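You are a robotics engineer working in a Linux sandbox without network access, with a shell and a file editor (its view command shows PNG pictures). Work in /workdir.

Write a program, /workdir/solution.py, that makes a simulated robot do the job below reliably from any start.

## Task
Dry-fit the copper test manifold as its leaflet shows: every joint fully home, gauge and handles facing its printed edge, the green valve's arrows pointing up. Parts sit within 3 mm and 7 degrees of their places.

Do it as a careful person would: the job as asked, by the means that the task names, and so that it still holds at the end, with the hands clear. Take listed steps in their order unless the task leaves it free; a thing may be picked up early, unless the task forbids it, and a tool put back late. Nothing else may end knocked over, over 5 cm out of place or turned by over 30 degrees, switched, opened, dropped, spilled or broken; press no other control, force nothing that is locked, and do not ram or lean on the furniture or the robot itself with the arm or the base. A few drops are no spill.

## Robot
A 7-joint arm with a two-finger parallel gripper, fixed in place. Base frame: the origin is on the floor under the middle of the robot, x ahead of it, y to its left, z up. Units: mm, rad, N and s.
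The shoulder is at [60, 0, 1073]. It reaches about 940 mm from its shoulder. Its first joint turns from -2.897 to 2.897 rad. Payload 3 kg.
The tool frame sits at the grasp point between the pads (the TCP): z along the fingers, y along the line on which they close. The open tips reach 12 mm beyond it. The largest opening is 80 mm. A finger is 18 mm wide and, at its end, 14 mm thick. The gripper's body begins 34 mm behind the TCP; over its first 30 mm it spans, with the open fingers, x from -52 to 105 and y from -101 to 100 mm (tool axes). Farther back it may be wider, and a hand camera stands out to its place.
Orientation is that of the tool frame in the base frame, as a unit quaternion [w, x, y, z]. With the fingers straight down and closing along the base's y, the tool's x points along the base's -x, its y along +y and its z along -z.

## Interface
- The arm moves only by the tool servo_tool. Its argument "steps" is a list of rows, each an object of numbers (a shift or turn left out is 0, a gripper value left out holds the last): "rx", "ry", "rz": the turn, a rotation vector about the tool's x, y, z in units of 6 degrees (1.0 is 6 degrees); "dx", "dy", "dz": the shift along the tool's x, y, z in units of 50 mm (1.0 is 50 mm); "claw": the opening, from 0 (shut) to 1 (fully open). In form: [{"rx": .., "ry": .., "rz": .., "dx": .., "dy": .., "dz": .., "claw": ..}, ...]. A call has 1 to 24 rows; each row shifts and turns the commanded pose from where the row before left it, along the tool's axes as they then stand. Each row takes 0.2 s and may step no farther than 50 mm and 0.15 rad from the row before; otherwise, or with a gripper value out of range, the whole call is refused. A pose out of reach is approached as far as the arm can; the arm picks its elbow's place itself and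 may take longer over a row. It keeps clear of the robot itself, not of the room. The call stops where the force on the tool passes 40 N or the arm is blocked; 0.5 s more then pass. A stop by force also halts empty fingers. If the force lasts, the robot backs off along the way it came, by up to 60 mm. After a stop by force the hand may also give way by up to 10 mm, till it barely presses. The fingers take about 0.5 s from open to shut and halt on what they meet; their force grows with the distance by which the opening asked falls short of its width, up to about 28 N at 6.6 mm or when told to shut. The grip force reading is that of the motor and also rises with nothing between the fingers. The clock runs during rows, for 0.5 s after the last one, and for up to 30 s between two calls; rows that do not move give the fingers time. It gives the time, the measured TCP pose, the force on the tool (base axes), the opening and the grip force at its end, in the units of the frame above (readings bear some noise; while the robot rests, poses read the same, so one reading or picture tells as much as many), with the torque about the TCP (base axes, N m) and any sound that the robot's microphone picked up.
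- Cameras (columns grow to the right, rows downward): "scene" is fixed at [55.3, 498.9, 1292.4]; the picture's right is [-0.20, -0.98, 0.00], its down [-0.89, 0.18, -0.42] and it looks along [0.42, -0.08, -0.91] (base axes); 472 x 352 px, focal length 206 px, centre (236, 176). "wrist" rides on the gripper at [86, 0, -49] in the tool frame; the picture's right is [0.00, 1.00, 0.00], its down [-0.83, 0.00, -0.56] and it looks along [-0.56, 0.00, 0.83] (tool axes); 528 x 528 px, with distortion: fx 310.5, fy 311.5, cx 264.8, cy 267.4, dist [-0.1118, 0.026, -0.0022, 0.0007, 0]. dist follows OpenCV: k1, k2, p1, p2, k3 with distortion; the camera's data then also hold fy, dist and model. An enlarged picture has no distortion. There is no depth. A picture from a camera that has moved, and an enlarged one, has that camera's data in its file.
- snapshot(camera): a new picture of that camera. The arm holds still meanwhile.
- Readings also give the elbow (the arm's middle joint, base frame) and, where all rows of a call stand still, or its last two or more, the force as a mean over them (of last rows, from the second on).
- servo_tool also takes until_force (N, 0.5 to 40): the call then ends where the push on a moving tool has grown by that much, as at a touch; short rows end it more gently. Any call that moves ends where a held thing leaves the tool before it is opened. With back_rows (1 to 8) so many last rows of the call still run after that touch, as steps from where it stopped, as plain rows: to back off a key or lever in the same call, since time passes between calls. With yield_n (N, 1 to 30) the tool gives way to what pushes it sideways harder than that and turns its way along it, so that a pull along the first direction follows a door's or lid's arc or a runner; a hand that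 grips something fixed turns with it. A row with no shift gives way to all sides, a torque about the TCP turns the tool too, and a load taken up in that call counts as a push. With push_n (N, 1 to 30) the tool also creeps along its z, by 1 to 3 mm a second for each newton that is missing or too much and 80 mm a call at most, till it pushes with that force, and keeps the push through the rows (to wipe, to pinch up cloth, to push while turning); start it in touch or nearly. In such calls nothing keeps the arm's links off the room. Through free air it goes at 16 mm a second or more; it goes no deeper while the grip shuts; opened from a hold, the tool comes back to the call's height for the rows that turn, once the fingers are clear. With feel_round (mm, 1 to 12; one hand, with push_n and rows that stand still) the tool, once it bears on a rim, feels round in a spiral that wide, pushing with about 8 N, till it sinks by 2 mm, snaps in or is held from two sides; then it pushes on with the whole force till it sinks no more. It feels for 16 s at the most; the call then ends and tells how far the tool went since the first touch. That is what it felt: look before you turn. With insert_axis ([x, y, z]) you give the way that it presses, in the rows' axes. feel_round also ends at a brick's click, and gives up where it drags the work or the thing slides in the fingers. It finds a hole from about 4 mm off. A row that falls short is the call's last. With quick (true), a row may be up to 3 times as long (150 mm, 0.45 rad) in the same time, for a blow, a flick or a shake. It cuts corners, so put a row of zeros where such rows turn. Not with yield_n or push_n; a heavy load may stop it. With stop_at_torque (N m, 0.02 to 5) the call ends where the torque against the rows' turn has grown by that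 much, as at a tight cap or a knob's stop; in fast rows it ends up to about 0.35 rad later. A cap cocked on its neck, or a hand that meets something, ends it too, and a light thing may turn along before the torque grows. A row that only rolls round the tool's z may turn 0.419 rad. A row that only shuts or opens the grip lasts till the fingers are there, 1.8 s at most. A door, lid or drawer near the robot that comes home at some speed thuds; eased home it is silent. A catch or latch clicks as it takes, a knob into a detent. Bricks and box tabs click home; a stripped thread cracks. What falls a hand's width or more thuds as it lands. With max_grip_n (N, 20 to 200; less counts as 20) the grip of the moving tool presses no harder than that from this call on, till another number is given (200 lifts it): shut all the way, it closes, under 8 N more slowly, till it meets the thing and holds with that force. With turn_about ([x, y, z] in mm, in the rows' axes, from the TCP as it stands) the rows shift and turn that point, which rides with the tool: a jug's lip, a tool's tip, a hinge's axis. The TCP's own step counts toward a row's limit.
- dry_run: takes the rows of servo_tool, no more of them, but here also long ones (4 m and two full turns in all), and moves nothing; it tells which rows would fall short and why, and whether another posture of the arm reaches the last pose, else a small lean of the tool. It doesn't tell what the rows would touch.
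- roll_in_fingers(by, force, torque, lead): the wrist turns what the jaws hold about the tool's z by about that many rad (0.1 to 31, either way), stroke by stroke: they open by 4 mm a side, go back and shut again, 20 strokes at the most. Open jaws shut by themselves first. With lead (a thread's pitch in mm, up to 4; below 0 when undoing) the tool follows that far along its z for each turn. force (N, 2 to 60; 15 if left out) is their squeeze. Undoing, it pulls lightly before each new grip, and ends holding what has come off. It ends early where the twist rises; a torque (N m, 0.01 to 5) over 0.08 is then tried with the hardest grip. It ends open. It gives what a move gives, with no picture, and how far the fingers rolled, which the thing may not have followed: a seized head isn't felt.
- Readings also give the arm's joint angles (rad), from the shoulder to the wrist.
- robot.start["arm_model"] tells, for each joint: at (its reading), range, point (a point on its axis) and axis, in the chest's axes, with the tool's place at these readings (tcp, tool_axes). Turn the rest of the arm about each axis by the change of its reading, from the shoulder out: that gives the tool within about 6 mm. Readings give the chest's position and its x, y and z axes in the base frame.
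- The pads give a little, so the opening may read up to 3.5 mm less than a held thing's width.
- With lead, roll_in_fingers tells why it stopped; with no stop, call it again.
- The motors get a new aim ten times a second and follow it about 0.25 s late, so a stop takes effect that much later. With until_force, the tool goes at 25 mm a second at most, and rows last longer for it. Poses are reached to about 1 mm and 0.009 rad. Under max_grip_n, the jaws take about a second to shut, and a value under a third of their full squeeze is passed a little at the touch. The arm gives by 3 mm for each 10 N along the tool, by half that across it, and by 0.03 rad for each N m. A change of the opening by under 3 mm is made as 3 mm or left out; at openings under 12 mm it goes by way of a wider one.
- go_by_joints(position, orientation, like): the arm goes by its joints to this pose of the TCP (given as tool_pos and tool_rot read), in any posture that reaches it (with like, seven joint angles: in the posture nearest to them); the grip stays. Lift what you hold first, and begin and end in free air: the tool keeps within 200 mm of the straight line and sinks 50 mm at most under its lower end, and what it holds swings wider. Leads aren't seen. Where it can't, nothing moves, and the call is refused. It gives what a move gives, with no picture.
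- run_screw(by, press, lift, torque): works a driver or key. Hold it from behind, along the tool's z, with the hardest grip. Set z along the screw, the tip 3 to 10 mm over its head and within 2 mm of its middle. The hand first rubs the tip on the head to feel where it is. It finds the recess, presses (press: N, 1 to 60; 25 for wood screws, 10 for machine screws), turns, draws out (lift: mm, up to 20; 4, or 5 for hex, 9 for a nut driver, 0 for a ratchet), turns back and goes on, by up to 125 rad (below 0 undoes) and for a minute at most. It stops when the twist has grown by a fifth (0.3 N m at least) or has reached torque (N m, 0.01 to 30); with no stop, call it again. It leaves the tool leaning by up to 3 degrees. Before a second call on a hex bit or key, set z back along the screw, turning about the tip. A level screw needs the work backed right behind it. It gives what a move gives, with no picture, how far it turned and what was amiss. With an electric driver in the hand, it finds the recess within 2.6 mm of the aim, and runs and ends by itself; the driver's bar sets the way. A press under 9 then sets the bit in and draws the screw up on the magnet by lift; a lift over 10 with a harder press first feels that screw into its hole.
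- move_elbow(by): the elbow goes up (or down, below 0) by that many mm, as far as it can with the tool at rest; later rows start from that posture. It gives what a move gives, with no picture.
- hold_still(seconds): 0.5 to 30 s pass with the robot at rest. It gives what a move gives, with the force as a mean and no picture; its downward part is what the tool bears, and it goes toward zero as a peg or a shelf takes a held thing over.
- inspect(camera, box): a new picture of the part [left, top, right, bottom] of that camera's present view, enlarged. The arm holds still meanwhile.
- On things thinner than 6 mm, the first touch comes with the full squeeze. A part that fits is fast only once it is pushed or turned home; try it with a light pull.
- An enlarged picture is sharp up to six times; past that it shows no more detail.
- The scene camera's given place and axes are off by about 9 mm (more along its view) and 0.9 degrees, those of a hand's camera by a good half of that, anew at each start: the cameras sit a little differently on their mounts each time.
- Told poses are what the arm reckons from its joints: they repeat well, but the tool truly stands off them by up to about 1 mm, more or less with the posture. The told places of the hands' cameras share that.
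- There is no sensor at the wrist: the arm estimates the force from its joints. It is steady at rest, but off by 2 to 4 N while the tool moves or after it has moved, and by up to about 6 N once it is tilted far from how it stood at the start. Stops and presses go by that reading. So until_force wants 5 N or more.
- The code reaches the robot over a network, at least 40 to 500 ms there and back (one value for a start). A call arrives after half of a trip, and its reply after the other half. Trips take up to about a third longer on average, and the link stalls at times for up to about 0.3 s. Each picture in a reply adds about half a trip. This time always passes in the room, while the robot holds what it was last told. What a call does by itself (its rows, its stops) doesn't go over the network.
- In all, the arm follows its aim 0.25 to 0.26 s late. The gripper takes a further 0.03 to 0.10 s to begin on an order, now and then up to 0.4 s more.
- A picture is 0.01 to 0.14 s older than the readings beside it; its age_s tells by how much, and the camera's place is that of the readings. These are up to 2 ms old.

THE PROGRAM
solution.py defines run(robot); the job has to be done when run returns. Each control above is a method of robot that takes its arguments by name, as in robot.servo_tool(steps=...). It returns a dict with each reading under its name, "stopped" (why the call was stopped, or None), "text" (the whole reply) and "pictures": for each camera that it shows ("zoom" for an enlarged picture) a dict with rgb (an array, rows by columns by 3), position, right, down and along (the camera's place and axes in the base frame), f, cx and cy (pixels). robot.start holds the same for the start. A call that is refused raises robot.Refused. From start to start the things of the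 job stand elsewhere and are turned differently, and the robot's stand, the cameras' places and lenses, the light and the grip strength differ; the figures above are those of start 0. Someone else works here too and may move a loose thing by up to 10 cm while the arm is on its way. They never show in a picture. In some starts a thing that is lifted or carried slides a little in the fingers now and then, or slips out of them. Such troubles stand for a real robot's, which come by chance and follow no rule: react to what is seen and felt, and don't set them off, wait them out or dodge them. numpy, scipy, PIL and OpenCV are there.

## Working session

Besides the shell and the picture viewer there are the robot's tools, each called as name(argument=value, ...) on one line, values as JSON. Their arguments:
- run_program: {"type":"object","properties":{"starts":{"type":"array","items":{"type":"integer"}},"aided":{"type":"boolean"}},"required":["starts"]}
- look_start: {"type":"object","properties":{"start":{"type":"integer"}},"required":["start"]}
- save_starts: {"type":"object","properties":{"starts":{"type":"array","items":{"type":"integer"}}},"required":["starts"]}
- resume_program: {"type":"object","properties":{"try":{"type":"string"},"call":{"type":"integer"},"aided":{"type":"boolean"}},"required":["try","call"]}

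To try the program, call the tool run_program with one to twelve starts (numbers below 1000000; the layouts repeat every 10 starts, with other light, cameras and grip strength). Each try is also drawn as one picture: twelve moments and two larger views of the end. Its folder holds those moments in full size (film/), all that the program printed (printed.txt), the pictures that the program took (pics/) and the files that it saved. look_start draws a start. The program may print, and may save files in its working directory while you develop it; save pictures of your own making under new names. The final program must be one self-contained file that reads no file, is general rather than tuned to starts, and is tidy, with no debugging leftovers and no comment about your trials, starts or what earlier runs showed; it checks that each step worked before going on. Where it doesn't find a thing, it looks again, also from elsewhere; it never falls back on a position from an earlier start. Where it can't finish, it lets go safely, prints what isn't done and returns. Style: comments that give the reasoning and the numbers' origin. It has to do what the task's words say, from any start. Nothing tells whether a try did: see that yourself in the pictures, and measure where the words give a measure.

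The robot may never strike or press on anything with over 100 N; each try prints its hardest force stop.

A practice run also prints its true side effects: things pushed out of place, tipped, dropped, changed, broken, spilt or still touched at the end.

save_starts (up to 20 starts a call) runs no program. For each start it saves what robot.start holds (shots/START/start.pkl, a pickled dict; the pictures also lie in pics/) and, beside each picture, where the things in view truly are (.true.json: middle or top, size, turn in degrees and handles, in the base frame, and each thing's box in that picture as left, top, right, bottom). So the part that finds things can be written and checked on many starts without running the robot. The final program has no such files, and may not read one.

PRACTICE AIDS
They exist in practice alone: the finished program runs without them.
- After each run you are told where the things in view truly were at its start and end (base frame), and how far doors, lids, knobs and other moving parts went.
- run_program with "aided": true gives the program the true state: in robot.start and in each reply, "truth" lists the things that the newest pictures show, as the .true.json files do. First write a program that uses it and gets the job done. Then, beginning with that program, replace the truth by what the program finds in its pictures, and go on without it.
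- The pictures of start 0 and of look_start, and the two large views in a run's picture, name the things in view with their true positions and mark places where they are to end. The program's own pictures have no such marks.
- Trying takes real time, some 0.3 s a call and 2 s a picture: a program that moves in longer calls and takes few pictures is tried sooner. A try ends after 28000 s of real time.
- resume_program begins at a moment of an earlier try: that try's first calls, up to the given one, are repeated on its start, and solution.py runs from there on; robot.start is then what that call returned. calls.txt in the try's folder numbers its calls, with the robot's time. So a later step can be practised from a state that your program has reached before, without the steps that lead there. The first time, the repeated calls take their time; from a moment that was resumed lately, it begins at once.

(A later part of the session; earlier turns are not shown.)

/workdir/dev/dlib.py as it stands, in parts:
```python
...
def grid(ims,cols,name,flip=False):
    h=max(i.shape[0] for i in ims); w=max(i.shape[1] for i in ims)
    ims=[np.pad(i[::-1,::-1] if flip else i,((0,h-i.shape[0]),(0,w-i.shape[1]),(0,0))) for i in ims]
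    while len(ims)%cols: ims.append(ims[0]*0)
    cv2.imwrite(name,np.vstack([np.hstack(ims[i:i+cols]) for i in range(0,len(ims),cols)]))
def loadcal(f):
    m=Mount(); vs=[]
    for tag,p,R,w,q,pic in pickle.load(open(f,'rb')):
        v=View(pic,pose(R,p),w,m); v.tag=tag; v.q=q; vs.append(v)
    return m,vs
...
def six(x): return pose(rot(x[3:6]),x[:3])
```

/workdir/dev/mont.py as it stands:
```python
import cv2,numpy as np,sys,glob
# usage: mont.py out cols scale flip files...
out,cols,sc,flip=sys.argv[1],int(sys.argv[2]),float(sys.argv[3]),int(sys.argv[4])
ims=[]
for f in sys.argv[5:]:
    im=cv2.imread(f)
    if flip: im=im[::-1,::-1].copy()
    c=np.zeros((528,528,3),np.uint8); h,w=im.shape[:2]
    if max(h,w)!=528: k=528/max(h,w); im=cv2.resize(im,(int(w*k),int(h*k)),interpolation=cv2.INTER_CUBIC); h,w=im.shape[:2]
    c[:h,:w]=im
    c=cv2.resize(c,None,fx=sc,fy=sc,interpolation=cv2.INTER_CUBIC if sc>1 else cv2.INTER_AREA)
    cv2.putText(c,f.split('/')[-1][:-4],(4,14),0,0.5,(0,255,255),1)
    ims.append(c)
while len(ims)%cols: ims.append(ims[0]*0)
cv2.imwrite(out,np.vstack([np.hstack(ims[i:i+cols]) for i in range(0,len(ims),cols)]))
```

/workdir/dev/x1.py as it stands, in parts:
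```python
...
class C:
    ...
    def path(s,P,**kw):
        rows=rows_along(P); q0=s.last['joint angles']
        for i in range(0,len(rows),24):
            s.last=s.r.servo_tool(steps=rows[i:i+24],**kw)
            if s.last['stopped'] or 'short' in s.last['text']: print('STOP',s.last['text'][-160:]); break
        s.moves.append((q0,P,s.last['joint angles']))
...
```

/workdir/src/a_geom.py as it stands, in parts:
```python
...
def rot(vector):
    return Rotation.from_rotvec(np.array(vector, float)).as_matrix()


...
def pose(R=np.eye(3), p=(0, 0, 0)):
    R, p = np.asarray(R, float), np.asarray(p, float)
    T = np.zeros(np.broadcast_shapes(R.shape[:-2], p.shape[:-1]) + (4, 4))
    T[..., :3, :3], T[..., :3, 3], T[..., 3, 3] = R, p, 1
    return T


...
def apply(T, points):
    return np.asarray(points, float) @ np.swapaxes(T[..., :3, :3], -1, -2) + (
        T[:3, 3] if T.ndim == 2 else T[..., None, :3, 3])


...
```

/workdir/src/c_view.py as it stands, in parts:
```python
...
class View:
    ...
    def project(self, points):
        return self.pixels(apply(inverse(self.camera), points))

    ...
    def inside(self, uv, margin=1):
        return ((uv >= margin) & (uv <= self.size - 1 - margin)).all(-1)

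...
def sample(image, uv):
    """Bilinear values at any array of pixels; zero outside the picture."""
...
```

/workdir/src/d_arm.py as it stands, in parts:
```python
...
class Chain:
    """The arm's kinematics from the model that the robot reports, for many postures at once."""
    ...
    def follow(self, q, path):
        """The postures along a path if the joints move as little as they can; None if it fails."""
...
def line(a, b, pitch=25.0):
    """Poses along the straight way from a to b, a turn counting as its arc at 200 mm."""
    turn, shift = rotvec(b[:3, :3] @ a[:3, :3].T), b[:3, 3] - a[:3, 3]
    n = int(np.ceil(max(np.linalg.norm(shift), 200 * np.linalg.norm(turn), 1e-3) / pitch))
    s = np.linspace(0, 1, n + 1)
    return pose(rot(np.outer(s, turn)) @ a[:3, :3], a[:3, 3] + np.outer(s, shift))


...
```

run_program(starts=[10,11,12,13,14,15,16,17,18,19], aided=true)

```text
start 10: the program ran to its end; ended at 31 s after 28 calls; force stops 0; side effects: none; picture: runs/009_start10/film.png
truly, at the start (base frame, mm): short copper riser middle [125.0, 733.0, 755.0], turned -75.0 degrees; blue ball cock middle [598.0, -49.0, 760.0], turned -141.0 degrees; short copper riser middle [140.0, 356.0, 755.0], turned 77.0 degrees; manifold gauge middle [782.0, 121.0, 770.0], turned 87.0 degrees; medium copper riser middle [293.0, 619.0, 785.0], turned -45.0 degrees; wheel valve middle [433.0, 175.0, 757.0], turned -76.0 degrees; hose tail middle [210.0, 758.0, 755.0], turned -104.0 degrees; medium copper riser middle [254.0, 658.0, 785.0], turned -45.0 degrees; check valve middle [541.0, 443.0, 759.0], turned -122.0 degrees; short copper riser middle [217.0, 445.0, 755.0], turned -137.0 degrees; return bend middle [233.0, 332.0, 763.0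], turned 113.0 degrees; long copper riser middle [215.0, 697.0, 821.0], turned -45.0 degrees; short copper riser middle [136.0, 425.0, 755.0], turned -162.0 degrees; blue ball cock middle [313.0, 229.0, 760.0], turned -171.0 degrees; short copper riser middle [157.0, 601.0, 773.0], turned 0.0 degrees; air silencer middle [535.0, 234.0, 741.0], turned 6.0 degrees
truly, at the end (base frame, mm): short copper riser middle [125.0, 733.0, 755.0], turned -75.0 degrees; blue ball cock middle [598.0, -49.0, 760.0], turned -141.0 degrees; short copper riser middle [140.0, 356.0, 755.0], turned 77.0 degrees; manifold gauge middle [782.0, 121.0, 770.0], turned 87.0 degrees; medium copper riser middle [293.0, 619.0, 785.0], turned -45.0 degrees; wheel valve middle [433.0, 175.0, 757.0], turned -76.0 degrees; hose tail middle [210.0, 758.0, 755.0], turned -104.0 degrees; medium copper riser middle [254.0, 658.0, 785.0], turned -45.0 degrees; check valve middle [541.0, 443.0, 759.0], turned -122.0 degrees; short copper riser middle [217.0, 445.0, 755.0], turned -137.0 degrees; return bend middle [233.0, 332.0, 763.0], turned 113.0 degrees; long copper riser middle [215.0, 697.0, 821.0], turned -45.0 degrees; short copper riser middle [136.0, 425.0, 755.0], turned -162.0 degrees; blue ball cock middle [313.0, 229.0, 760.0], turned -171.0 degrees; short copper riser middle [157.0, 601.0, 773.0], turned 0.0 degrees; air silencer middle [535.0, 234.0, 741.0], turned 6.0 degrees
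joints [-0.18 -0.47  0.    2.57  0.    1.08 -0.  ] [-0.173, -0.464, -0.002, 2.567, 0.0, 1.08, 0.002] 1.9 [ 0.1 -0.4 -0.4]

start 11: the program ran to its end; ended at 30 s after 28 calls; force stops 0; side effects: none; picture: runs/009_start11/film.png
truly, at the start (base frame, mm): short copper riser middle [66.0, 592.0, 738.0], turned -135.0 degrees; blue ball cock middle [267.0, 544.0, 779.0], turned 162.0 degrees; short copper riser middle [225.0, 615.0, 774.0], turned -116.0 degrees; manifold gauge middle [473.0, 483.0, 770.0], turned 178.0 degrees; medium copper riser middle [152.0, 760.0, 785.0], turned -45.0 degrees; wheel valve middle [344.0, 342.0, 757.0], turned 163.0 degrees; hose tail middle [78.0, 545.0, 755.0], turned -53.0 degrees; medium copper riser middle [113.0, 799.0, 785.0], turned -45.0 degrees; check valve middle [649.0, 296.0, 777.0], turned 132.0 degrees; short copper riser middle [238.0, 734.0, 755.0], turned 47.0 degrees; return bend middle [-56.0, 817.0, 763.0], turned 81.0 degrees; long copper riser middle [74.0, 838.0, 821.0], turned -45.0 degrees; short copper riser middle [257.0, 704.0, 755.0], turned 28.0 degrees; blue ball cock middle [539.0, 137.0, 742.0], turned 39.0 degrees; short copper riser middle [36.0, 684.0, 773.0], turned 4.0 degrees; air silencer middle [535.0, 497.0, 755.0], turned 31.0 degrees
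truly, at the end (base frame, mm): short copper riser middle [66.0, 592.0, 738.0], turned -135.0 degrees; blue ball cock middle [267.0, 544.0, 779.0], turned 162.0 degrees; short copper riser middle [225.0, 615.0, 774.0], turned -116.0 degrees; manifold gauge middle [473.0, 483.0, 770.0], turned 178.0 degrees; medium copper riser middle [152.0, 760.0, 785.0], turned -45.0 degrees; wheel valve middle [344.0, 342.0, 757.0], turned 163.0 degrees; hose tail middle [78.0, 545.0, 755.0], turned -53.0 degrees; medium copper riser middle [113.0, 799.0, 785.0], turned -45.0 degrees; check valve middle [649.0, 296.0, 777.0], turned 132.0 degrees; short copper riser middle [238.0, 734.0, 755.0], turned 47.0 degrees; return bend middle [-56.0, 817.0, 763.0], turned 81.0 degrees; long copper riser middle [74.0, 838.0, 821.0], turned -45.0 degrees; short copper riser middle [257.0, 704.0, 755.0], turned 28.0 degrees; blue ball cock middle [539.0, 137.0, 742.0], turned 39.0 degrees; short copper riser middle [36.0, 684.0, 773.0], turned 4.0 degrees; air silencer middle [535.0, 497.0, 755.0], turned 31.0 degrees
joints [-0.17 -0.47  0.    2.57  0.    1.08 -0.  ] [-0.166, -0.468, -0.009, 2.569, -0.005, 1.08, -0.002] 3.3 [-0.2 -0.3  0. ]

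start 12: the program ran to its end; ended at 37 s after 28 calls; force stops 0; side effects: none; picture: runs/009_start12/film.png
truly, at the start (base frame, mm): short copper riser middle [392.0, 9.0, 755.0], turned -14.0 degrees; blue ball cock middle [632.0, -172.0, 760.0], turned 94.0 degrees; short copper riser middle [686.0, 300.0, 755.0], turned -128.0 degrees; manifold gauge middle [420.0, -317.0, 788.0], turned -22.0 degrees; medium copper riser middle [606.0, 325.0, 785.0], turned -90.0 degrees; wheel valve middle [383.0, -408.0, 757.0], turned -88.0 degrees; hose tail middle [588.0, 20.0, 774.0], turned -98.0 degrees; medium copper riser middle [606.0, 380.0, 785.0], turned -90.0 degrees; check valve middle [381.0, -203.0, 759.0], turned -118.0 degrees; short copper riser middle [573.0, 473.0, 755.0], turned -72.0 degrees; return bend middle [455.0, 132.0, 763.0], turned -106.0 degrees; long copper riser middle [607.0, 435.0, 821.0], turned -90.0 degrees; short copper riser middle [640.0, 263.0, 755.0], turned -30.0 degrees; blue ball cock middle [693.0, -332.0, 760.0], turned 57.0 degrees; short copper riser middle [520.0, 404.0, 773.0], turned 77.0 degrees; air silencer middle [539.0, -257.0, 773.0], turned 93.0 degrees
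truly, at the end (base frame, mm): short copper riser middle [392.0, 9.0, 755.0], turned -14.0 degrees; blue ball cock middle [632.0, -172.0, 760.0], turned 94.0 degrees; short copper riser middle [686.0, 300.0, 755.0], turned -128.0 degrees; manifold gauge middle [420.0, -317.0, 788.0], turned -22.0 degrees; medium copper riser middle [606.0, 325.0, 785.0], turned -90.0 degrees; wheel valve middle [383.0, -408.0, 757.0], turned -88.0 degrees; hose tail middle [588.0, 20.0, 774.0], turned -98.0 degrees; medium copper riser middle [606.0, 380.0, 785.0], turned -90.0 degrees; check valve middle [381.0, -203.0, 759.0], turned -118.0 degrees; return bend middle [455.0, 132.0, 763.0], turned -106.0 degrees; long copper riser middle [607.0, 435.0, 821.0], turned -90.0 degrees; short copper riser middle [640.0, 263.0, 755.0], turned -30.0 degrees; blue ball cock middle [693.0, -332.0, 760.0], turned 57.0 degrees; short copper riser middle [520.0, 404.0, 773.0], turned 77.0 degrees; air silencer middle [539.0, -257.0, 773.0], turned 93.0 degrees; fittings board middle [490.0, -306.0, 747.0], turned -93.0 degrees
joints [-0.96 -0.47  0.    2.57 -0.    1.08  0.  ] [-0.97, -0.466, 0.009, 2.569, 0.005, 1.08, -0.007] 3.0 [-0.4  0.   0. ]

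start 13: the program ran to its end; ended at 32 s after 28 calls; force stops 0; side effects: none; picture: runs/009_start13/film.png
truly, at the start (base frame, mm): short copper riser middle [667.0, 527.0, 755.0], turned 35.0 degrees; blue ball cock middle [464.0, 106.0, 760.0], turned 128.0 degrees; short copper riser middle [516.0, 585.0, 755.0], turned -134.0 degrees; manifold gauge middle [677.0, -32.0, 770.0], turned 105.0 degrees; medium copper riser middle [646.0, 422.0, 785.0], turned -79.0 degrees; wheel valve middle [637.0, -114.0, 765.0], turned -62.0 degrees; hose tail middle [428.0, 573.0, 740.0], turned 17.0 degrees; medium copper riser middle [636.0, 476.0, 785.0], turned -79.0 degrees; check valve middle [608.0, -256.0, 759.0], turned -3.0 degrees; short copper riser middle [381.0, 298.0, 755.0], turned 74.0 degrees; return bend middle [559.0, 140.0, 774.0], turned 70.0 degrees; long copper riser middle [626.0, 531.0, 821.0], turned -79.0 degrees; short copper riser middle [680.0, 284.0, 755.0], turned -157.0 degrees; blue ball cock middle [732.0, -247.0, 760.0], turned 17.0 degrees; short copper riser middle [680.0, 582.0, 755.0], turned -34.0 degrees; air silencer middle [650.0, 117.0, 774.0], turned 85.0 degrees
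truly, at the end (base frame, mm): blue ball cock middle [464.0, 106.0, 760.0], turned 128.0 degrees; wheel valve middle [637.0, -114.0, 765.0], turned -62.0 degrees; check valve middle [608.0, -256.0, 759.0], turned -3.0 degrees; long copper riser middle [626.0, 531.0, 821.0], turned -79.0 degrees; blue ball cock middle [732.0, -247.0, 760.0], turned 17.0 degrees; spring housing middle [610.0, -640.0, 794.0], turned -90.0 degrees; spring clamp middle [669.0, -400.0, 742.0], turned -20.0 degrees; valve poppet middle [682.0, -630.0, 779.0], turned -90.0 degrees; spring button middle [607.0, -740.0, 757.0], turned -90.0 degrees; small parts board middle [640.0, -700.0, 745.0], turned -90.0 degrees; fittings board middle [509.0, -138.0, 747.0], turned -87.0 degrees
joints [-0.96 -0.47  0.    2.57  0.    1.08  0.  ] [-0.972, -0.468, 0.009, 2.571, 0.009, 1.079, -0.01] 4.0 [-0.4  0.1 -0.2]

start 14: the program ran to its end; ended at 34 s after 28 calls; force stops 0; side effects: none; picture: runs/009_start14/film.png
truly, at the start (base frame, mm): short copper riser middle [302.0, 476.0, 755.0], turned -6.0 degrees; blue ball cock middle [558.0, 29.0, 760.0], turned -57.0 degrees; manifold gauge middle [509.0, 100.0, 788.0], turned 86.0 degrees; medium copper riser middle [244.0, 718.0, 785.0], turned -38.0 degrees; wheel valve middle [670.0, 144.0, 748.0], turned -107.0 degrees; hose tail middle [279.0, 698.0, 755.0], turned 115.0 degrees; medium copper riser middle [201.0, 752.0, 785.0], turned -38.0 degrees; check valve middle [339.0, 335.0, 759.0], turned 99.0 degrees; short copper riser middle [-8.0, 518.0, 755.0], turned -148.0 degrees; return bend middle [194.0, 494.0, 763.0], turned 107.0 degrees; long copper riser middle [157.0, 785.0, 821.0], turned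 -38.0 degrees; short copper riser middle [288.0, 547.0, 774.0], turned 147.0 degrees; blue ball cock middle [391.0, 189.0, 760.0], turned 37.0 degrees; air silencer middle [583.0, 456.0, 755.0], turned 118.0 degrees; pipe board middle [143.0, 677.0, 747.0], turned -38.0 degrees; manifold leaflet middle [451.0, 744.0, 863.0], turned -50.0 degrees
truly, at the end (base frame, mm): short copper riser middle [302.0, 476.0, 755.0], turned -6.0 degrees; blue ball cock middle [558.0, 29.0, 760.0], turned -57.0 degrees; manifold gauge middle [509.0, 100.0, 788.0], turned 86.0 degrees; medium copper riser middle [244.0, 718.0, 785.0], turned -38.0 degrees; wheel valve middle [670.0, 144.0, 748.0], turned -107.0 degrees; medium copper riser middle [201.0, 752.0, 785.0], turned -38.0 degrees; check valve middle [339.0, 335.0, 759.0], turned 99.0 degrees; short copper riser middle [-8.0, 518.0, 755.0], turned -148.0 degrees; return bend middle [194.0, 494.0, 763.0], turned 107.0 degrees; long copper riser middle [157.0, 785.0, 821.0], turned -38.0 degrees; blue ball cock middle [391.0, 189.0, 760.0], turned 37.0 degrees; air silencer middle [583.0, 456.0, 755.0], turned 118.0 degrees; spring housing middle [955.0, -92.0, 794.0], turned -45.0 degrees; spring clamp middle [826.0, 120.0, 742.0], turned 25.0 degrees; fittings board middle [568.0, 222.0, 747.0], turned -41.0 degrees; valve poppet middle [998.0, -34.0, 779.0], turned -45.0 degrees
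joints [-0.18 -0.47 -0.    2.57 -0.    1.08 -0.  ] [-0.175, -0.468, -0.002, 2.571, 0.003, 1.075, 0.0] 3.5 [ 0.2  0.  -0.2]

start 15: the program ran to its end; ended at 34 s after 28 calls; force stops 0; side effects: none; picture: runs/009_start15/film.png
truly, at the start (base frame, mm): short copper riser middle [115.0, 431.0, 755.0], turned 151.0 degrees; blue ball cock middle [602.0, 275.0, 778.0], turned -134.0 degrees; short copper riser middle [388.0, 598.0, 755.0], turned 110.0 degrees; manifold gauge middle [720.0, 318.0, 770.0], turned 11.0 degrees; medium copper riser middle [274.0, 648.0, 785.0], turned -38.0 degrees; wheel valve middle [395.0, 295.0, 757.0], turned 106.0 degrees; hose tail middle [243.0, 795.0, 755.0], turned 21.0 degrees; medium copper riser middle [231.0, 682.0, 785.0], turned -38.0 degrees; check valve middle [484.0, 262.0, 759.0], turned 81.0 degrees; short copper riser middle [105.0, 702.0, 738.0], turned -129.0 degrees; return bend middle [355.0, 472.0, 782.0], turned -55.0 degrees; long copper riser middle [188.0, 716.0, 821.0], turned -38.0 degrees; short copper riser middle [257.0, 334.0, 755.0], turned 136.0 degrees; blue ball cock middle [296.0, 261.0, 760.0], turned 27.0 degrees; short copper riser middle [298.0, 394.0, 755.0], turned -158.0 degrees; air silencer middle [550.0, 314.0, 774.0], turned -137.0 degrees
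truly, at the end (base frame, mm): short copper riser middle [115.0, 431.0, 755.0], turned 151.0 degrees; blue ball cock middle [602.0, 275.0, 778.0], turned -134.0 degrees; manifold gauge middle [720.0, 318.0, 770.0], turned 11.0 degrees; medium copper riser middle [274.0, 648.0, 785.0], turned -38.0 degrees; wheel valve middle [395.0, 295.0, 757.0], turned 106.0 degrees; hose tail middle [243.0, 795.0, 755.0], turned 21.0 degrees; medium copper riser middle [231.0, 682.0, 785.0], turned -38.0 degrees; check valve middle [484.0, 262.0, 759.0], turned 81.0 degrees; short copper riser middle [105.0, 702.0, 738.0], turned -129.0 degrees; return bend middle [355.0, 472.0, 782.0], turned -55.0 degrees; long copper riser middle [188.0, 716.0, 821.0], turned -38.0 degrees; short copper riser middle [257.0, 334.0, 755.0], turned 136.0 degrees; blue ball cock middle [296.0, 261.0, 760.0], turned 27.0 degrees; short copper riser middle [298.0, 394.0, 755.0], turned -158.0 degrees; air silencer middle [550.0, 314.0, 774.0], turned -137.0 degrees; fittings board middle [605.0, 165.0, 747.0], turned -39.0 degrees
joints [-0.17 -0.47 -0.    2.57 -0.    1.08  0.  ] [-0.173, -0.466, -0.002, 2.569, -0.002, 1.08, 0.002] 2.5 [-0.3 -0.4 -0.5]

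start 16: the program ran to its end; ended at 28 s after 28 calls; force stops 0; side effects: none; picture: runs/009_start16/film.png
truly, at the start (base frame, mm): blue ball cock middle [199.0, 365.0, 760.0], turned -72.0 degrees; manifold gauge middle [604.0, 222.0, 788.0], turned 69.0 degrees; medium copper riser middle [230.0, 749.0, 785.0], turned -51.0 degrees; wheel valve middle [538.0, 60.0, 757.0], turned -14.0 degrees; hose tail middle [-12.0, 797.0, 755.0], turned -52.0 degrees; medium copper riser middle [196.0, 792.0, 785.0], turned -51.0 degrees; check valve middle [269.0, 273.0, 759.0], turned -120.0 degrees; short copper riser middle [280.0, 383.0, 755.0], turned 26.0 degrees; return bend middle [45.0, 568.0, 763.0], turned -163.0 degrees; long copper riser middle [162.0, 835.0, 821.0], turned -51.0 degrees; blue ball cock middle [408.0, 285.0, 760.0], turned -23.0 degrees; short copper riser middle [114.0, 829.0, 773.0], turned 0.0 degrees; air silencer middle [319.0, 345.0, 755.0], turned -72.0 degrees; fittings board middle [530.0, 248.0, 747.0], turned -45.0 degrees; spring clamp middle [791.0, 155.0, 742.0], turned 25.0 degrees
truly, at the end (base frame, mm): blue ball cock middle [199.0, 365.0, 760.0], turned -72.0 degrees; manifold gauge middle [604.0, 222.0, 788.0], turned 69.0 degrees; medium copper riser middle [230.0, 749.0, 785.0], turned -51.0 degrees; wheel valve middle [538.0, 60.0, 757.0], turned -14.0 degrees; hose tail middle [-12.0, 797.0, 755.0], turned -52.0 degrees; medium copper riser middle [196.0, 792.0, 785.0], turned -51.0 degrees; check valve middle [269.0, 273.0, 759.0], turned -120.0 degrees; short copper riser middle [280.0, 383.0, 755.0], turned 26.0 degrees; return bend middle [45.0, 568.0, 763.0], turned -163.0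 degrees; long copper riser middle [162.0, 835.0, 821.0], turned -51.0 degrees; blue ball cock middle [408.0, 285.0, 760.0], turned -23.0 degrees; short copper riser middle [114.0, 829.0, 773.0], turned 0.0 degrees; air silencer middle [319.0, 345.0, 755.0], turned -72.0 degrees; spring housing middle [919.0, -56.0, 794.0], turned -45.0 degrees; spring clamp middle [791.0, 155.0, 742.0], turned 25.0 degrees; valve poppet middle [963.0, 2.0, 779.0], turned -45.0 degrees
joints [-0.17 -0.47 -0.    2.57  0.    1.08 -0.  ] [-0.169, -0.468, -0.007, 2.571, 0.002, 1.077, -0.005] 1.8 [-0.5 -0.9 -0.4]

start 17: the program ran to its end; ended at 36 s after 28 calls; force stops 0; side effects: none; picture: runs/009_start17/film.png
truly, at the start (base frame, mm): short copper riser middle [536.0, 628.0, 755.0], turned -76.0 degrees; blue ball cock middle [567.0, 28.0, 760.0], turned 8.0 degrees; short copper riser middle [435.0, 545.0, 755.0], turned 12.0 degrees; manifold gauge middle [506.0, -65.0, 788.0], turned 91.0 degrees; medium copper riser middle [695.0, 480.0, 785.0], turned -90.0 degrees; wheel valve middle [745.0, 55.0, 757.0], turned 13.0 degrees; hose tail middle [545.0, 426.0, 755.0], turned 143.0 degrees; medium copper riser middle [695.0, 535.0, 785.0], turned -90.0 degrees; check valve middle [721.0, 154.0, 759.0], turned -31.0 degrees; short copper riser middle [676.0, 324.0, 774.0], turned 38.0 degrees; return bend middle [447.0, 308.0, 763.0], turned 167.0 degrees; long copper riser middle [695.0, 590.0, 821.0], turned -90.0 degrees; short copper riser middle [628.0, 314.0, 774.0], turned 178.0 degrees; blue ball cock middle [428.0, 144.0, 760.0], turned 72.0 degrees; short copper riser middle [749.0, 547.0, 755.0], turned 165.0 degrees; air silencer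 middle [513.0, -152.0, 773.0], turned 112.0 degrees
truly, at the end (base frame, mm): blue ball cock middle [567.0, 28.0, 760.0], turned 8.0 degrees; manifold gauge middle [506.0, -65.0, 788.0], turned 91.0 degrees; wheel valve middle [745.0, 55.0, 757.0], turned 13.0 degrees; check valve middle [721.0, 154.0, 759.0], turned -31.0 degrees; blue ball cock middle [428.0, 144.0, 760.0], turned 72.0 degrees; air silencer middle [513.0, -152.0, 773.0], turned 112.0 degrees; spring housing middle [660.0, -590.0, 794.0], turned -90.0 degrees; spring clamp middle [719.0, -350.0, 742.0], turned -20.0 degrees; spring button middle [657.0, -690.0, 757.0], turned -90.0 degrees; small parts board middle [690.0, -650.0, 745.0], turned -90.0 degrees
joints [-0.96 -0.47 -0.    2.57 -0.    1.08  0.  ] [-0.969, -0.468, 0.007, 2.573, 0.003, 1.075, -0.002] 3.6 [-0.3  0.  -0.1]

start 18: the program ran to its end; ended at 28 s after 28 calls; force stops 0; side effects: none; picture: runs/009_start18/film.png
truly, at the start (base frame, mm): short copper riser middle [742.0, 381.0, 755.0], turned -142.0 degrees; blue ball cock middle [538.0, -258.0, 778.0], turned 99.0 degrees; short copper riser middle [704.0, 348.0, 755.0], turned -133.0 degrees; manifold gauge middle [499.0, -32.0, 770.0], turned -155.0 degrees; medium copper riser middle [645.0, 380.0, 785.0], turned -90.0 degrees; wheel valve middle [697.0, -159.0, 775.0], turned -83.0 degrees; hose tail middle [410.0, 201.0, 755.0], turned -166.0 degrees; medium copper riser middle [645.0, 435.0, 785.0], turned -90.0 degrees; check valve middle [631.0, -320.0, 743.0], turned -152.0 degrees; short copper riser middle [375.0, 286.0, 755.0], turned 49.0 degrees; return bend middle [456.0, 272.0, 763.0], turned -137.0 degrees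; long copper riser middle [645.0, 490.0, 821.0], turned -90.0 degrees; short copper riser middle [485.0, 534.0, 755.0], turned -52.0 degrees; blue ball cock middle [364.0, -154.0, 760.0], turned 48.0 degrees; short copper riser middle [528.0, 549.0, 738.0], turned 0.0 degrees; air silencer middle [435.0, -332.0, 755.0], turned 4.0 degrees
truly, at the end (base frame, mm): short copper riser middle [742.0, 381.0, 755.0], turned -142.0 degrees; blue ball cock middle [538.0, -258.0, 778.0], turned 99.0 degrees; short copper riser middle [704.0, 348.0, 755.0], turned -133.0 degrees; manifold gauge middle [499.0, -32.0, 770.0], turned -155.0 degrees; medium copper riser middle [645.0, 380.0, 785.0], turned -90.0 degrees; wheel valve middle [697.0, -159.0, 775.0], turned -83.0 degrees; hose tail middle [410.0, 201.0, 755.0], turned -166.0 degrees; medium copper riser middle [645.0, 435.0, 785.0], turned -90.0 degrees; check valve middle [631.0, -320.0, 743.0], turned -152.0 degrees; short copper riser middle [375.0, 286.0, 755.0], turned 49.0 degrees; return bend middle [456.0, 272.0, 763.0], turned -137.0 degrees; long copper riser middle [645.0, 490.0, 821.0], turned -90.0 degrees; short copper riser middle [485.0, 534.0, 755.0], turned -52.0 degrees; blue ball cock middle [364.0, -154.0, 760.0], turned 48.0 degrees; short copper riser middle [528.0, 549.0, 738.0], turned 0.0 degrees; air silencer middle [435.0, -332.0, 755.0], turned 4.0 degrees
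joints [-0.96 -0.47  0.    2.57  0.    1.08  0.  ] [-0.967, -0.466, 0.003, 2.569, 0.005, 1.079, -0.007] 2.1 [-0.5 -0.4 -0.1]

start 19: the program ran to its end; ended at 37 s after 28 calls; force stops 0; side effects: none; picture: runs/009_start19/film.png
truly, at the start (base frame, mm): short copper riser middle [534.0, 316.0, 774.0], turned 162.0 degrees; blue ball cock middle [390.0, 45.0, 760.0], turned -158.0 degrees; short copper riser middle [403.0, 177.0, 755.0], turned -33.0 degrees; manifold gauge middle [602.0, -24.0, 789.0], turned 124.0 degrees; medium copper riser middle [577.0, 360.0, 785.0], turned -82.0 degrees; wheel valve middle [319.0, -121.0, 757.0], turned 157.0 degrees; hose tail middle [341.0, 358.0, 755.0], turned 13.0 degrees; medium copper riser middle [569.0, 414.0, 785.0], turned -82.0 degrees; check valve middle [469.0, -26.0, 759.0], turned -2.0 degrees; short copper riser middle [313.0, 401.0, 755.0], turned -2.0 degrees; return bend middle [471.0, 587.0, 763.0], turned 149.0 degrees; long copper riser middle [561.0, 469.0, 821.0], turned -82.0 degrees; short copper riser middle [527.0, 32.0, 774.0], turned 89.0 degrees; blue ball cock middle [478.0, -330.0, 760.0], turned 95.0 degrees; short copper riser middle [591.0, 551.0, 755.0], turned -118.0 degrees; air silencer middle [685.0, 73.0, 755.0], turned -89.0 degrees
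truly, at the end (base frame, mm): short copper riser middle [534.0, 316.0, 774.0], turned 162.0 degrees; blue ball cock middle [390.0, 45.0, 760.0], turned -158.0 degrees; short copper riser middle [403.0, 177.0, 755.0], turned -33.0 degrees; manifold gauge middle [602.0, -24.0, 789.0], turned 124.0 degrees; medium copper riser middle [577.0, 360.0, 785.0], turned -82.0 degrees; wheel valve middle [319.0, -121.0, 757.0], turned 157.0 degrees; hose tail middle [341.0, 358.0, 755.0], turned 13.0 degrees; medium copper riser middle [569.0, 414.0, 785.0], turned -82.0 degrees; check valve middle [469.0, -26.0, 759.0], turned -2.0 degrees; short copper riser middle [313.0, 401.0, 755.0], turned -2.0 degrees; return bend middle [471.0, 587.0, 763.0], turned 149.0 degrees; long copper riser middle [561.0, 469.0, 821.0], turned -82.0 degrees; short copper riser middle [527.0, 32.0, 774.0], turned 89.0 degrees; blue ball cock middle [478.0, -330.0, 760.0], turned 95.0 degrees; short copper riser middle [591.0, 551.0, 755.0], turned -118.0 degrees; air silencer middle [685.0, 73.0, 755.0], turned -89.0 degrees
joints [-0.96 -0.47  0.    2.57 -0.    1.08 -0.  ] [-0.97, -0.469, 0.007, 2.573, 0.005, 1.077, -0.002] 2.6 [-0.9  0.  -0.3]
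```

```bash
cd /workdir; ls runs/009_start14 runs/009_start14/pics | tr '\n' ' '; python dev/mont.py view/m.png 4 0.75 1 $(ls runs/009_start14/pics/*wrist.png | tail -n +2); python - <<'EOF'
import sys; sys.path.insert(0,'/workdir/dev')
from dlib import *
ch=Chain(pickle.load(open('shots/14/start.pkl','rb')))
for q0,P,q1 in pickle.load(open('runs/009_start14/moves.pkl','rb'))[1:]:
    print(np.array(q1), ch.follow(q0,P)[-1]-q1)
EOF
```

```text
runs/009_start14: cal.pkl calls.txt film film.png moves.pkl pics printed.txt solution.py  runs/009_start14/pics: 000_scene.json 000_scene.png 000_wrist.json 000_wrist.png 003_zoom.json 003_zoom.png 004_wrist.json 004_wrist.png 007_wrist.json 007_wrist.png 009_wrist.json 009_wrist.png 012_wrist.json 012_wrist.png 014_wrist.json 014_wrist.png 016_wrist.json 016_wrist.png 019_wrist.json 019_wrist.png 021_wrist.json 021_wrist.png 024_wrist.json 024_wrist.png 026_wrist.json 026_wrist.png 029_wrist.json 029_wrist.png 031_wrist.json 031_wrist.png 033_zoom.json 033_zoom.png [ 0.05 -0.47  0.15  2.57  0.08  1.08 -0.07] [-0.01  0.    0.   -0.    0.   -0.    0.  ]
[ 0.27 -0.49  0.31  2.57  0.15  1.09 -0.12] [-0.    0.   -0.    0.    0.01  0.   -0.01]
[ 0.49 -0.52  0.45  2.56  0.24  1.11 -0.2 ] [-0.01 -0.    0.    0.    0.01 -0.   -0.  ]
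[ 0.73 -0.56  0.59  2.56  0.33  1.13 -0.27] [-0.01  0.    0.01 -0.    0.   -0.   -0.  ]
[ 1.09 -0.58  0.61  2.56  0.34  1.13 -0.29] [-0.12 -0.04  0.1  -0.01  0.07  0.03 -0.06]
[ 1.13  0.58  0.7   1.41 -0.28  1.74  0.2 ] [-0.02  0.01  0.03  0.   -0.02  0.    0.01]
[ 0.89  0.55  0.56  1.4  -0.22  1.74  0.15] [-0.01 -0.01  0.01  0.01 -0.   -0.01  0.  ]
[ 0.64  0.51  0.42  1.42 -0.16  1.71  0.11] [-0.  0.  0. -0. -0.  0.  0.]
[ 0.4   0.49  0.28  1.42 -0.1   1.71  0.07] [-0.    0.    0.   -0.   -0.    0.    0.01]
[ 0.16  0.47  0.13  1.43 -0.04  1.7   0.04] [-0.    0.01  0.   -0.01 -0.    0.01 -0.01]
[-0.07  0.47 -0.03  1.41  0.01  1.71 -0.01] [-0. -0.  0.  0. -0. -0.  0.]
```

View /workdir/view/m.png

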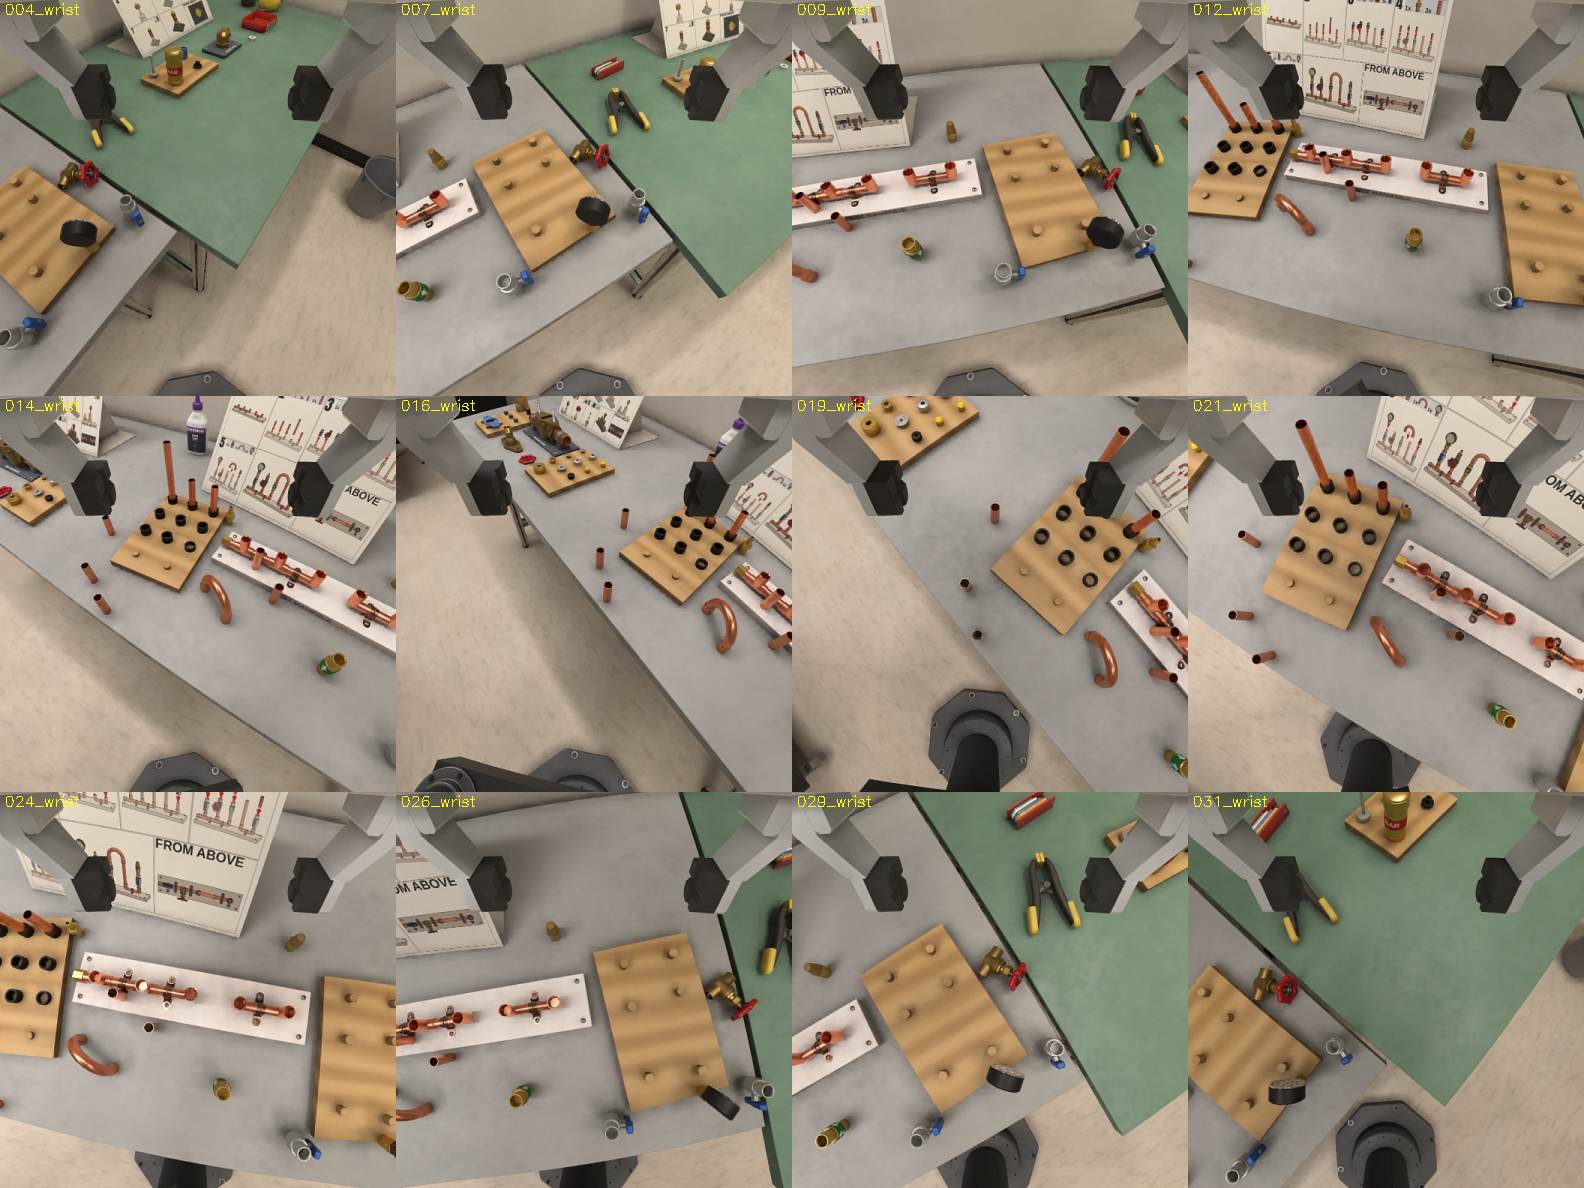

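```bash
cd /workdir; python - <<'EOF'
import sys; sys.path.insert(0,'dev')
from dlib import *
m,vs=loadcal('runs/006_start2/cal.pkl')
print([(i,v.tag,int(v.f[0]),v.opening) for i,v in enumerate(vs)])
c=pickle.load(open('dev/cal_x.pkl','rb')); print(c)
sel=[v for v in vs if v.dist is None and 'pad' not in v.tag and 'fin' not in v.tag][-8:]
grid([cv2.resize(v.rgb[::-1,::-1,::-1],(396,396),interpolation=cv2.INTER_AREA) for v in sel],4,'view/m.png')
EOF
```

```text
[(0, 'wide', 310, 79.9), (1, 'pad', 791, 79.9), (2, 'pad', 791, 79.9), (3, 'pad', 841, 16.0), (4, 'pad', 841, 0.0), (5, 'wide', 310, 79.5), (6, 'man', 543, 79.5), (7, 'wide', 310, 79.5), (8, 'man', 633, 79.5), (9, 'wide', 310, 79.5), (10, 'man', 587, 79.5), (11, 'wide', 310, 79.5), (12, 'man', 541, 79.5), (13, 'wide', 310, 79.5), (14, 'man', 545, 79.5), (15, 'wide', 310, 79.5), (16, 'man', 543, 79.5), (17, 'wide', 310, 79.5), (18, 'man', 543, 79.5), (19, 'wide', 310, 79.5), (20, 'man', 590, 79.5), (21, 'wide', 310, 79.5), (22, 'man', 590, 79.5)]
{2: array([  0.34,   4.59,   2.92,  -0.  ,  -0.01,  -0.  , 559.77,  20.84, 729.22,  -1.57,  60.44,   9.95,   8.2 ,   0.  , 199.91,  44.73,  18.31]), 12: array([  0.28,   1.7 ,   0.64,   0.  ,  -0.  ,   0.  , 559.18,  19.53, 729.42,  -1.58,  60.19,   9.97,   8.2 ,   0.  , 199.83,  44.73,  18.14]), 22: array([ -0.32,   1.31,  -7.49,   0.  ,  -0.  ,  -0.  , 559.51,  19.68, 728.55,  -1.57,  60.4 ,   9.94,   8.2 ,   0.  , 199.97,  44.79,  18.49]), 32: array([  0.32,  -6.5 ,  -2.84,   0.  ,  -0.01,  -0.  , 560.38,  20.16, 728.49,  -1.57,  60.4 ,   9.98,   8.2 ,   0.  , 199.96,  44.75,  18.39])}
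```

View /workdir/view/m.png

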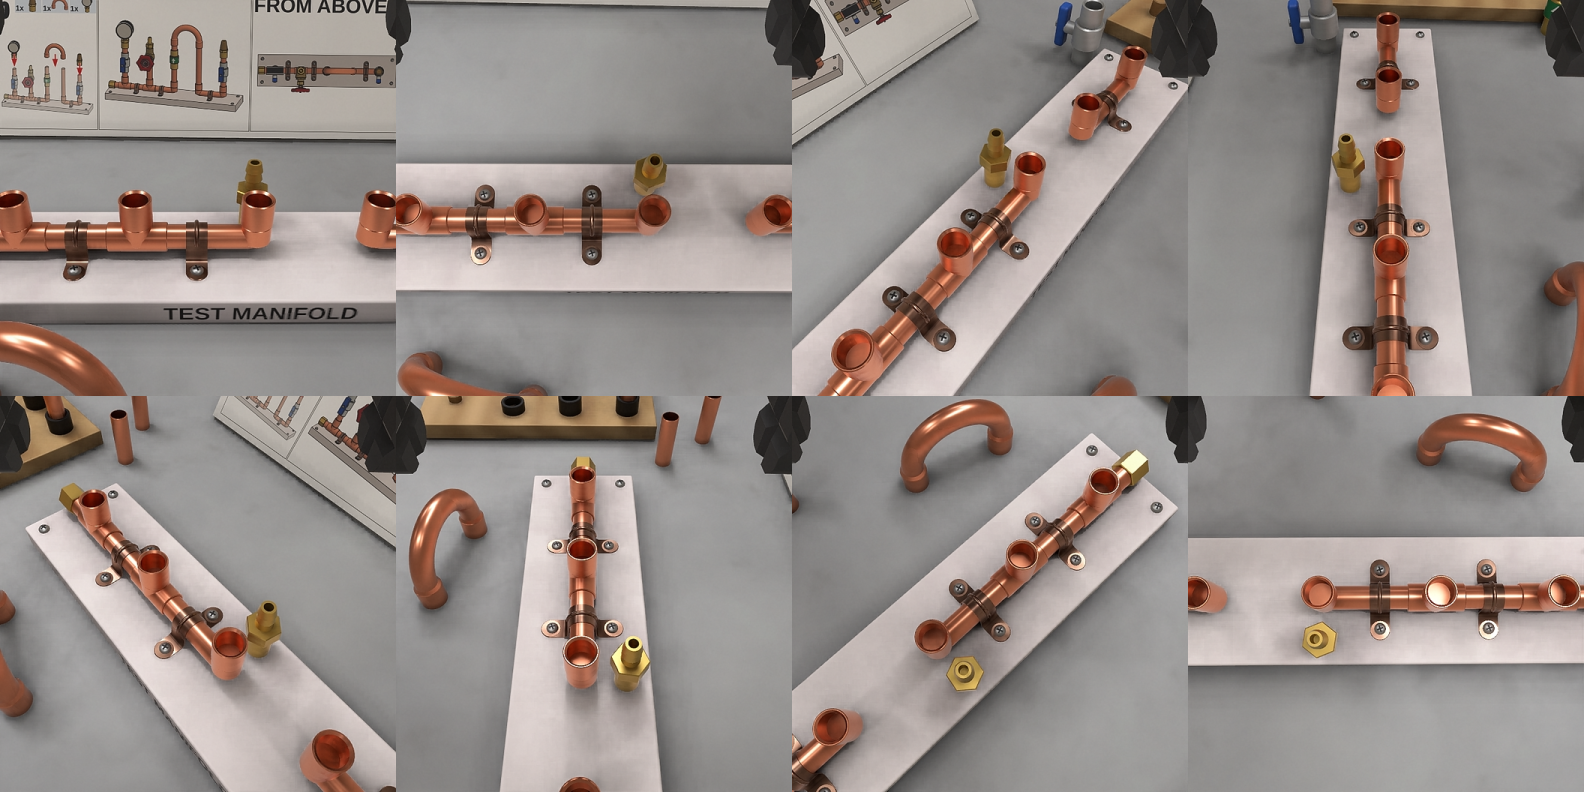

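```bash
cd /workdir; cat >> dev/dlib.py <<'EOF'
def ortho(v,O,u,w,ur,wr,s=6,step=10,marks=None):
    """metric picture of the plane through O with axes u (right), w (up)"""
    U=np.arange(ur[0],ur[1],1/s); W=np.arange(wr[1],wr[0],-1/s)
    P=np.array(O,float)+U[None,:,None]*u+W[:,None,None]*w
    im=np.ascontiguousarray(sample(v.rgb,v.project(P))[:,:,::-1]); ov=im.copy()
    for a in range(int(np.ceil(ur[0]/step))*step,int(ur[1])+1,step):
        x=int(round((a-ur[0])*s)); cv2.line(ov,(x,0),(x,len(W)),(255,255,0),1); cv2.putText(im,str(a),(x+1,len(W)-3),0,0.33,(0,255,255),1);cv2.putText(ov,str(a),(x+1,len(W)-3),0,0.33,(0,255,255),1)
    for a in range(int(np.ceil(wr[0]/step))*step,int(wr[1])+1,step):
        y=int(round((wr[1]-a)*s)); cv2.line(ov,(0,y),(len(U),y),(255,255,0),1); cv2.putText(im,str(a),(1,y-2),0,0.33,(0,255,255),1);cv2.putText(ov,str(a),(1,y-2),0,0.33,(0,255,255),1)
    return cv2.addWeighted(im,0.65,ov,0.35,0)
EOF
python - <<'EOF'
import sys; sys.path.insert(0,'dev')
from dlib import *
m,vs=loadcal('runs/006_start2/cal.pkl')
x=pickle.load(open('dev/cal_x.pkl','rb'))[2]; m.error=six(x); print(x[:14].round(4).tolist())
M=pose(rot(Z*x[9]),x[6:9]); R=M[:3,:3]
a=ortho(vs[6],M[:3,3],R[:,0],Z,(-215,175),(0,75),4)
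b=ortho(vs[8],M[:3,3],R[:,0],Z,(-215,175),(0,75),4)
c=ortho(vs[7],apply(M,[0,0,21]),R[:,0],R[:,1],(-215,175),(-50,50),4)
d=ortho(vs[20],apply(M,[0,0,21]),R[:,0],R[:,1],(-215,175),(-50,50),4)
grid([np.vstack([a,b,d])],1,'view/m.png')
EOF
```

```text
[0.3442, 4.5926, 2.9189, -0.0016, -0.0085, -0.0017, 559.771, 20.8427, 729.2235, -1.567, 60.4405, 9.9491, 8.2, 0.0]
```

View /workdir/view/m.png

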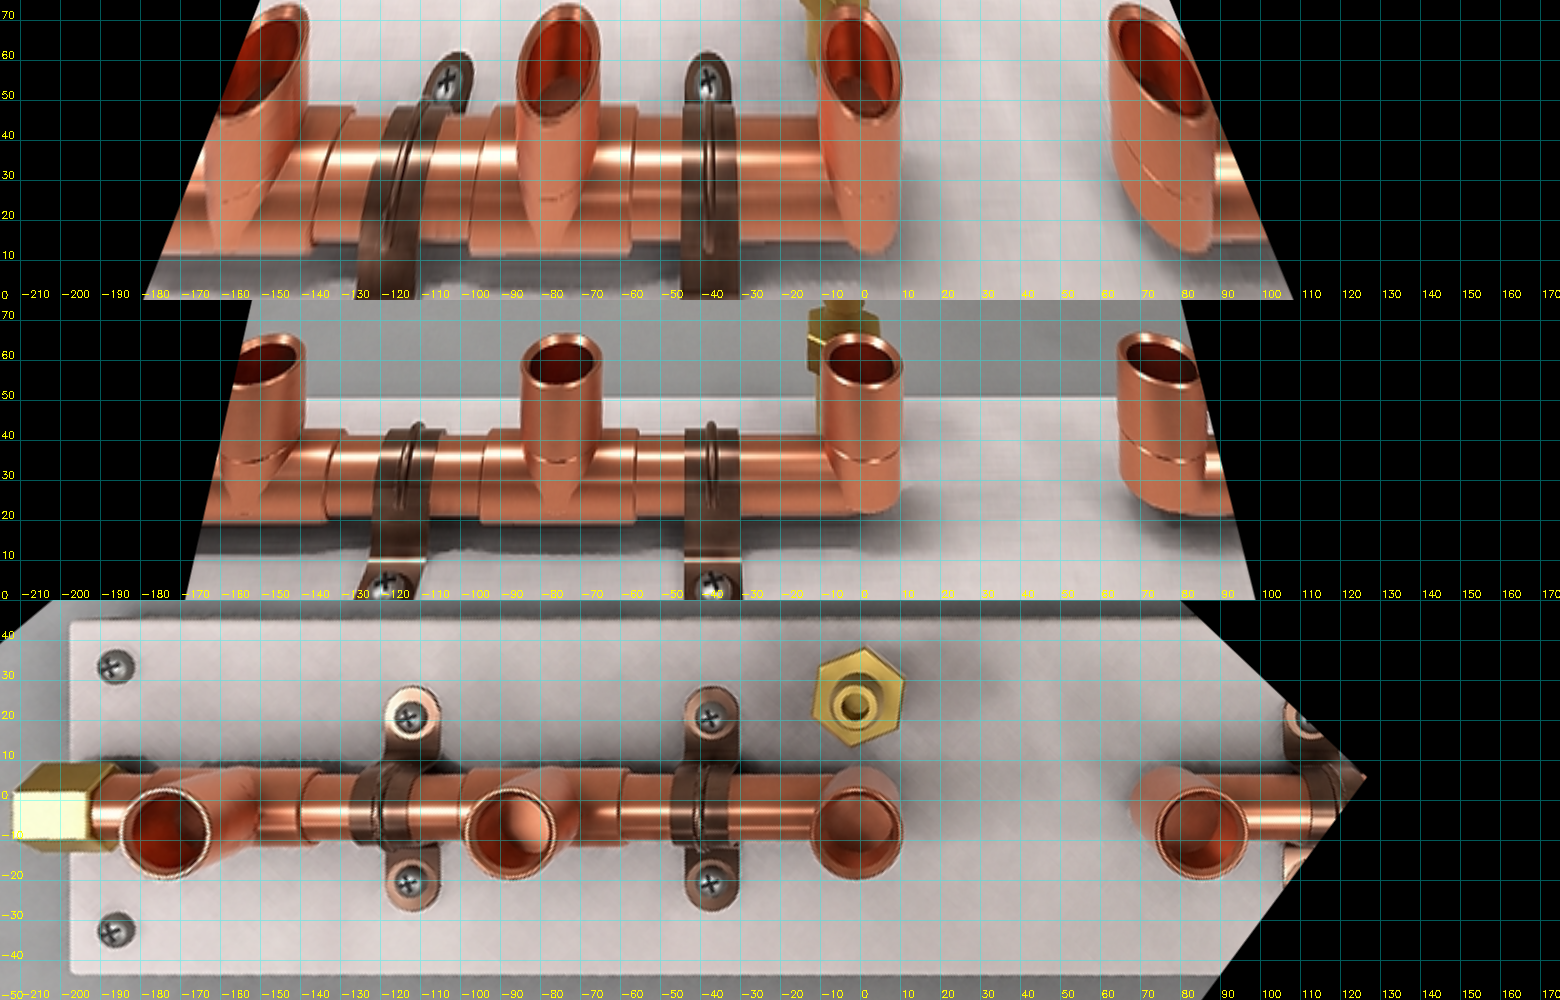

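```bash
cd /workdir; python - <<'EOF'
import sys; sys.path.insert(0,'dev')
from dlib import *
ims=[]
for s in range(10,20):
    m,vs=loadcal(f'runs/009_start{s}/cal.pkl')
    ws=[v for v in vs if v.dist is not None]
    c=np.array([60,0,730]); 
    az=np.radians(45 if s%10 in (0,1,4,5,6) else 0); u=np.array([np.sin(az),-np.cos(az),0]); w=np.array([np.cos(az),np.sin(az),0])
    U=np.arange(-800,800,4.); W=np.arange(1050,150,-4.)
    P=c+U[None,:,None]*u+W[:,None,None]*w+Z*10
    st=[]
    for v in ws:
        uv=v.project(P); im=sample(v.rgb,uv).astype(np.float32); ok=v.inside(uv)&~((uv[...,1]>350)&(np.abs(uv[...,0]-264)>100)); im[~ok]=np.nan; st.append(im)
    import warnings; warnings.simplefilter('ignore')
    med=np.nan_to_num(np.nanmedian(st,0)); ims.append(med[:,:,::-1].astype(np.uint8))
    reg=med[130:170,120:280].reshape(-1,3)
    print(s,np.median(reg,0),[int(np.nanmedian(x[130:170,120:280,1])) for x in st if np.isfinite(x[130:170,120:280,1]).sum()>500],ws[0].f,ws[0].middle,ws[0].dist[:2])
grid(ims,4,'view/m.png')
EOF
```

```text
10 [148.  135.  114.5] [119, 125, 146, 129, 127, 142, 136, 137, 149, 135, 142, 133] [310.5 311.5] [264.3 266.9] [-0.11  0.03]
11 [167.  150.  129.5] [143, 134, 162, 153, 158, 162, 150, 142, 157, 160, 142, 139] [310.5 311.5] [264.3 266.9] [-0.11  0.03]
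12 [169. 153. 140.] [131, 151, 160, 150, 157, 167, 148, 154, 139, 158, 158, 157] [310.5 311.5] [264.3 266.9] [-0.11  0.03]
13 [172.5 157.  143.5] [142, 162, 163, 157, 168, 187, 160, 159, 149, 165, 149, 137] [310.5 311.5] [264.3 266.9] [-0.11  0.03]
14 [163. 149. 133.] [127, 153, 156, 148, 154, 152, 146, 149, 163, 149, 152, 127] [310.5 311.5] [264.3 266.9] [-0.11  0.03]
15 [144.  131.5 108.5] [121, 132, 128, 134, 137, 150, 142, 137, 137, 128, 134, 114] [310.5 311.5] [264.3 266.9] [-0.11  0.03]
16 [149. 145. 135.] [130, 136, 149, 149, 136, 161, 145, 131, 144, 153, 157, 140] [310.5 311.5] [264.3 266.9] [-0.11  0.03]
17 [158. 155. 147.] [132, 143, 163, 163, 176, 156, 158, 145, 155, 153, 145, 128] [310.5 311.5] [264.3 266.9] [-0.11  0.03]
18 [167. 145. 130.] [136, 128, 156, 148, 165, 150, 164, 140, 162, 154, 131, 127] [310.5 311.5] [264.3 266.9] [-0.11  0.03]
19 [175.5 156.  135. ] [140, 150, 144, 157, 175, 161, 166, 159, 166, 161, 163, 139] [310.5 311.5] [264.3 266.9] [-0.11  0.03]
```

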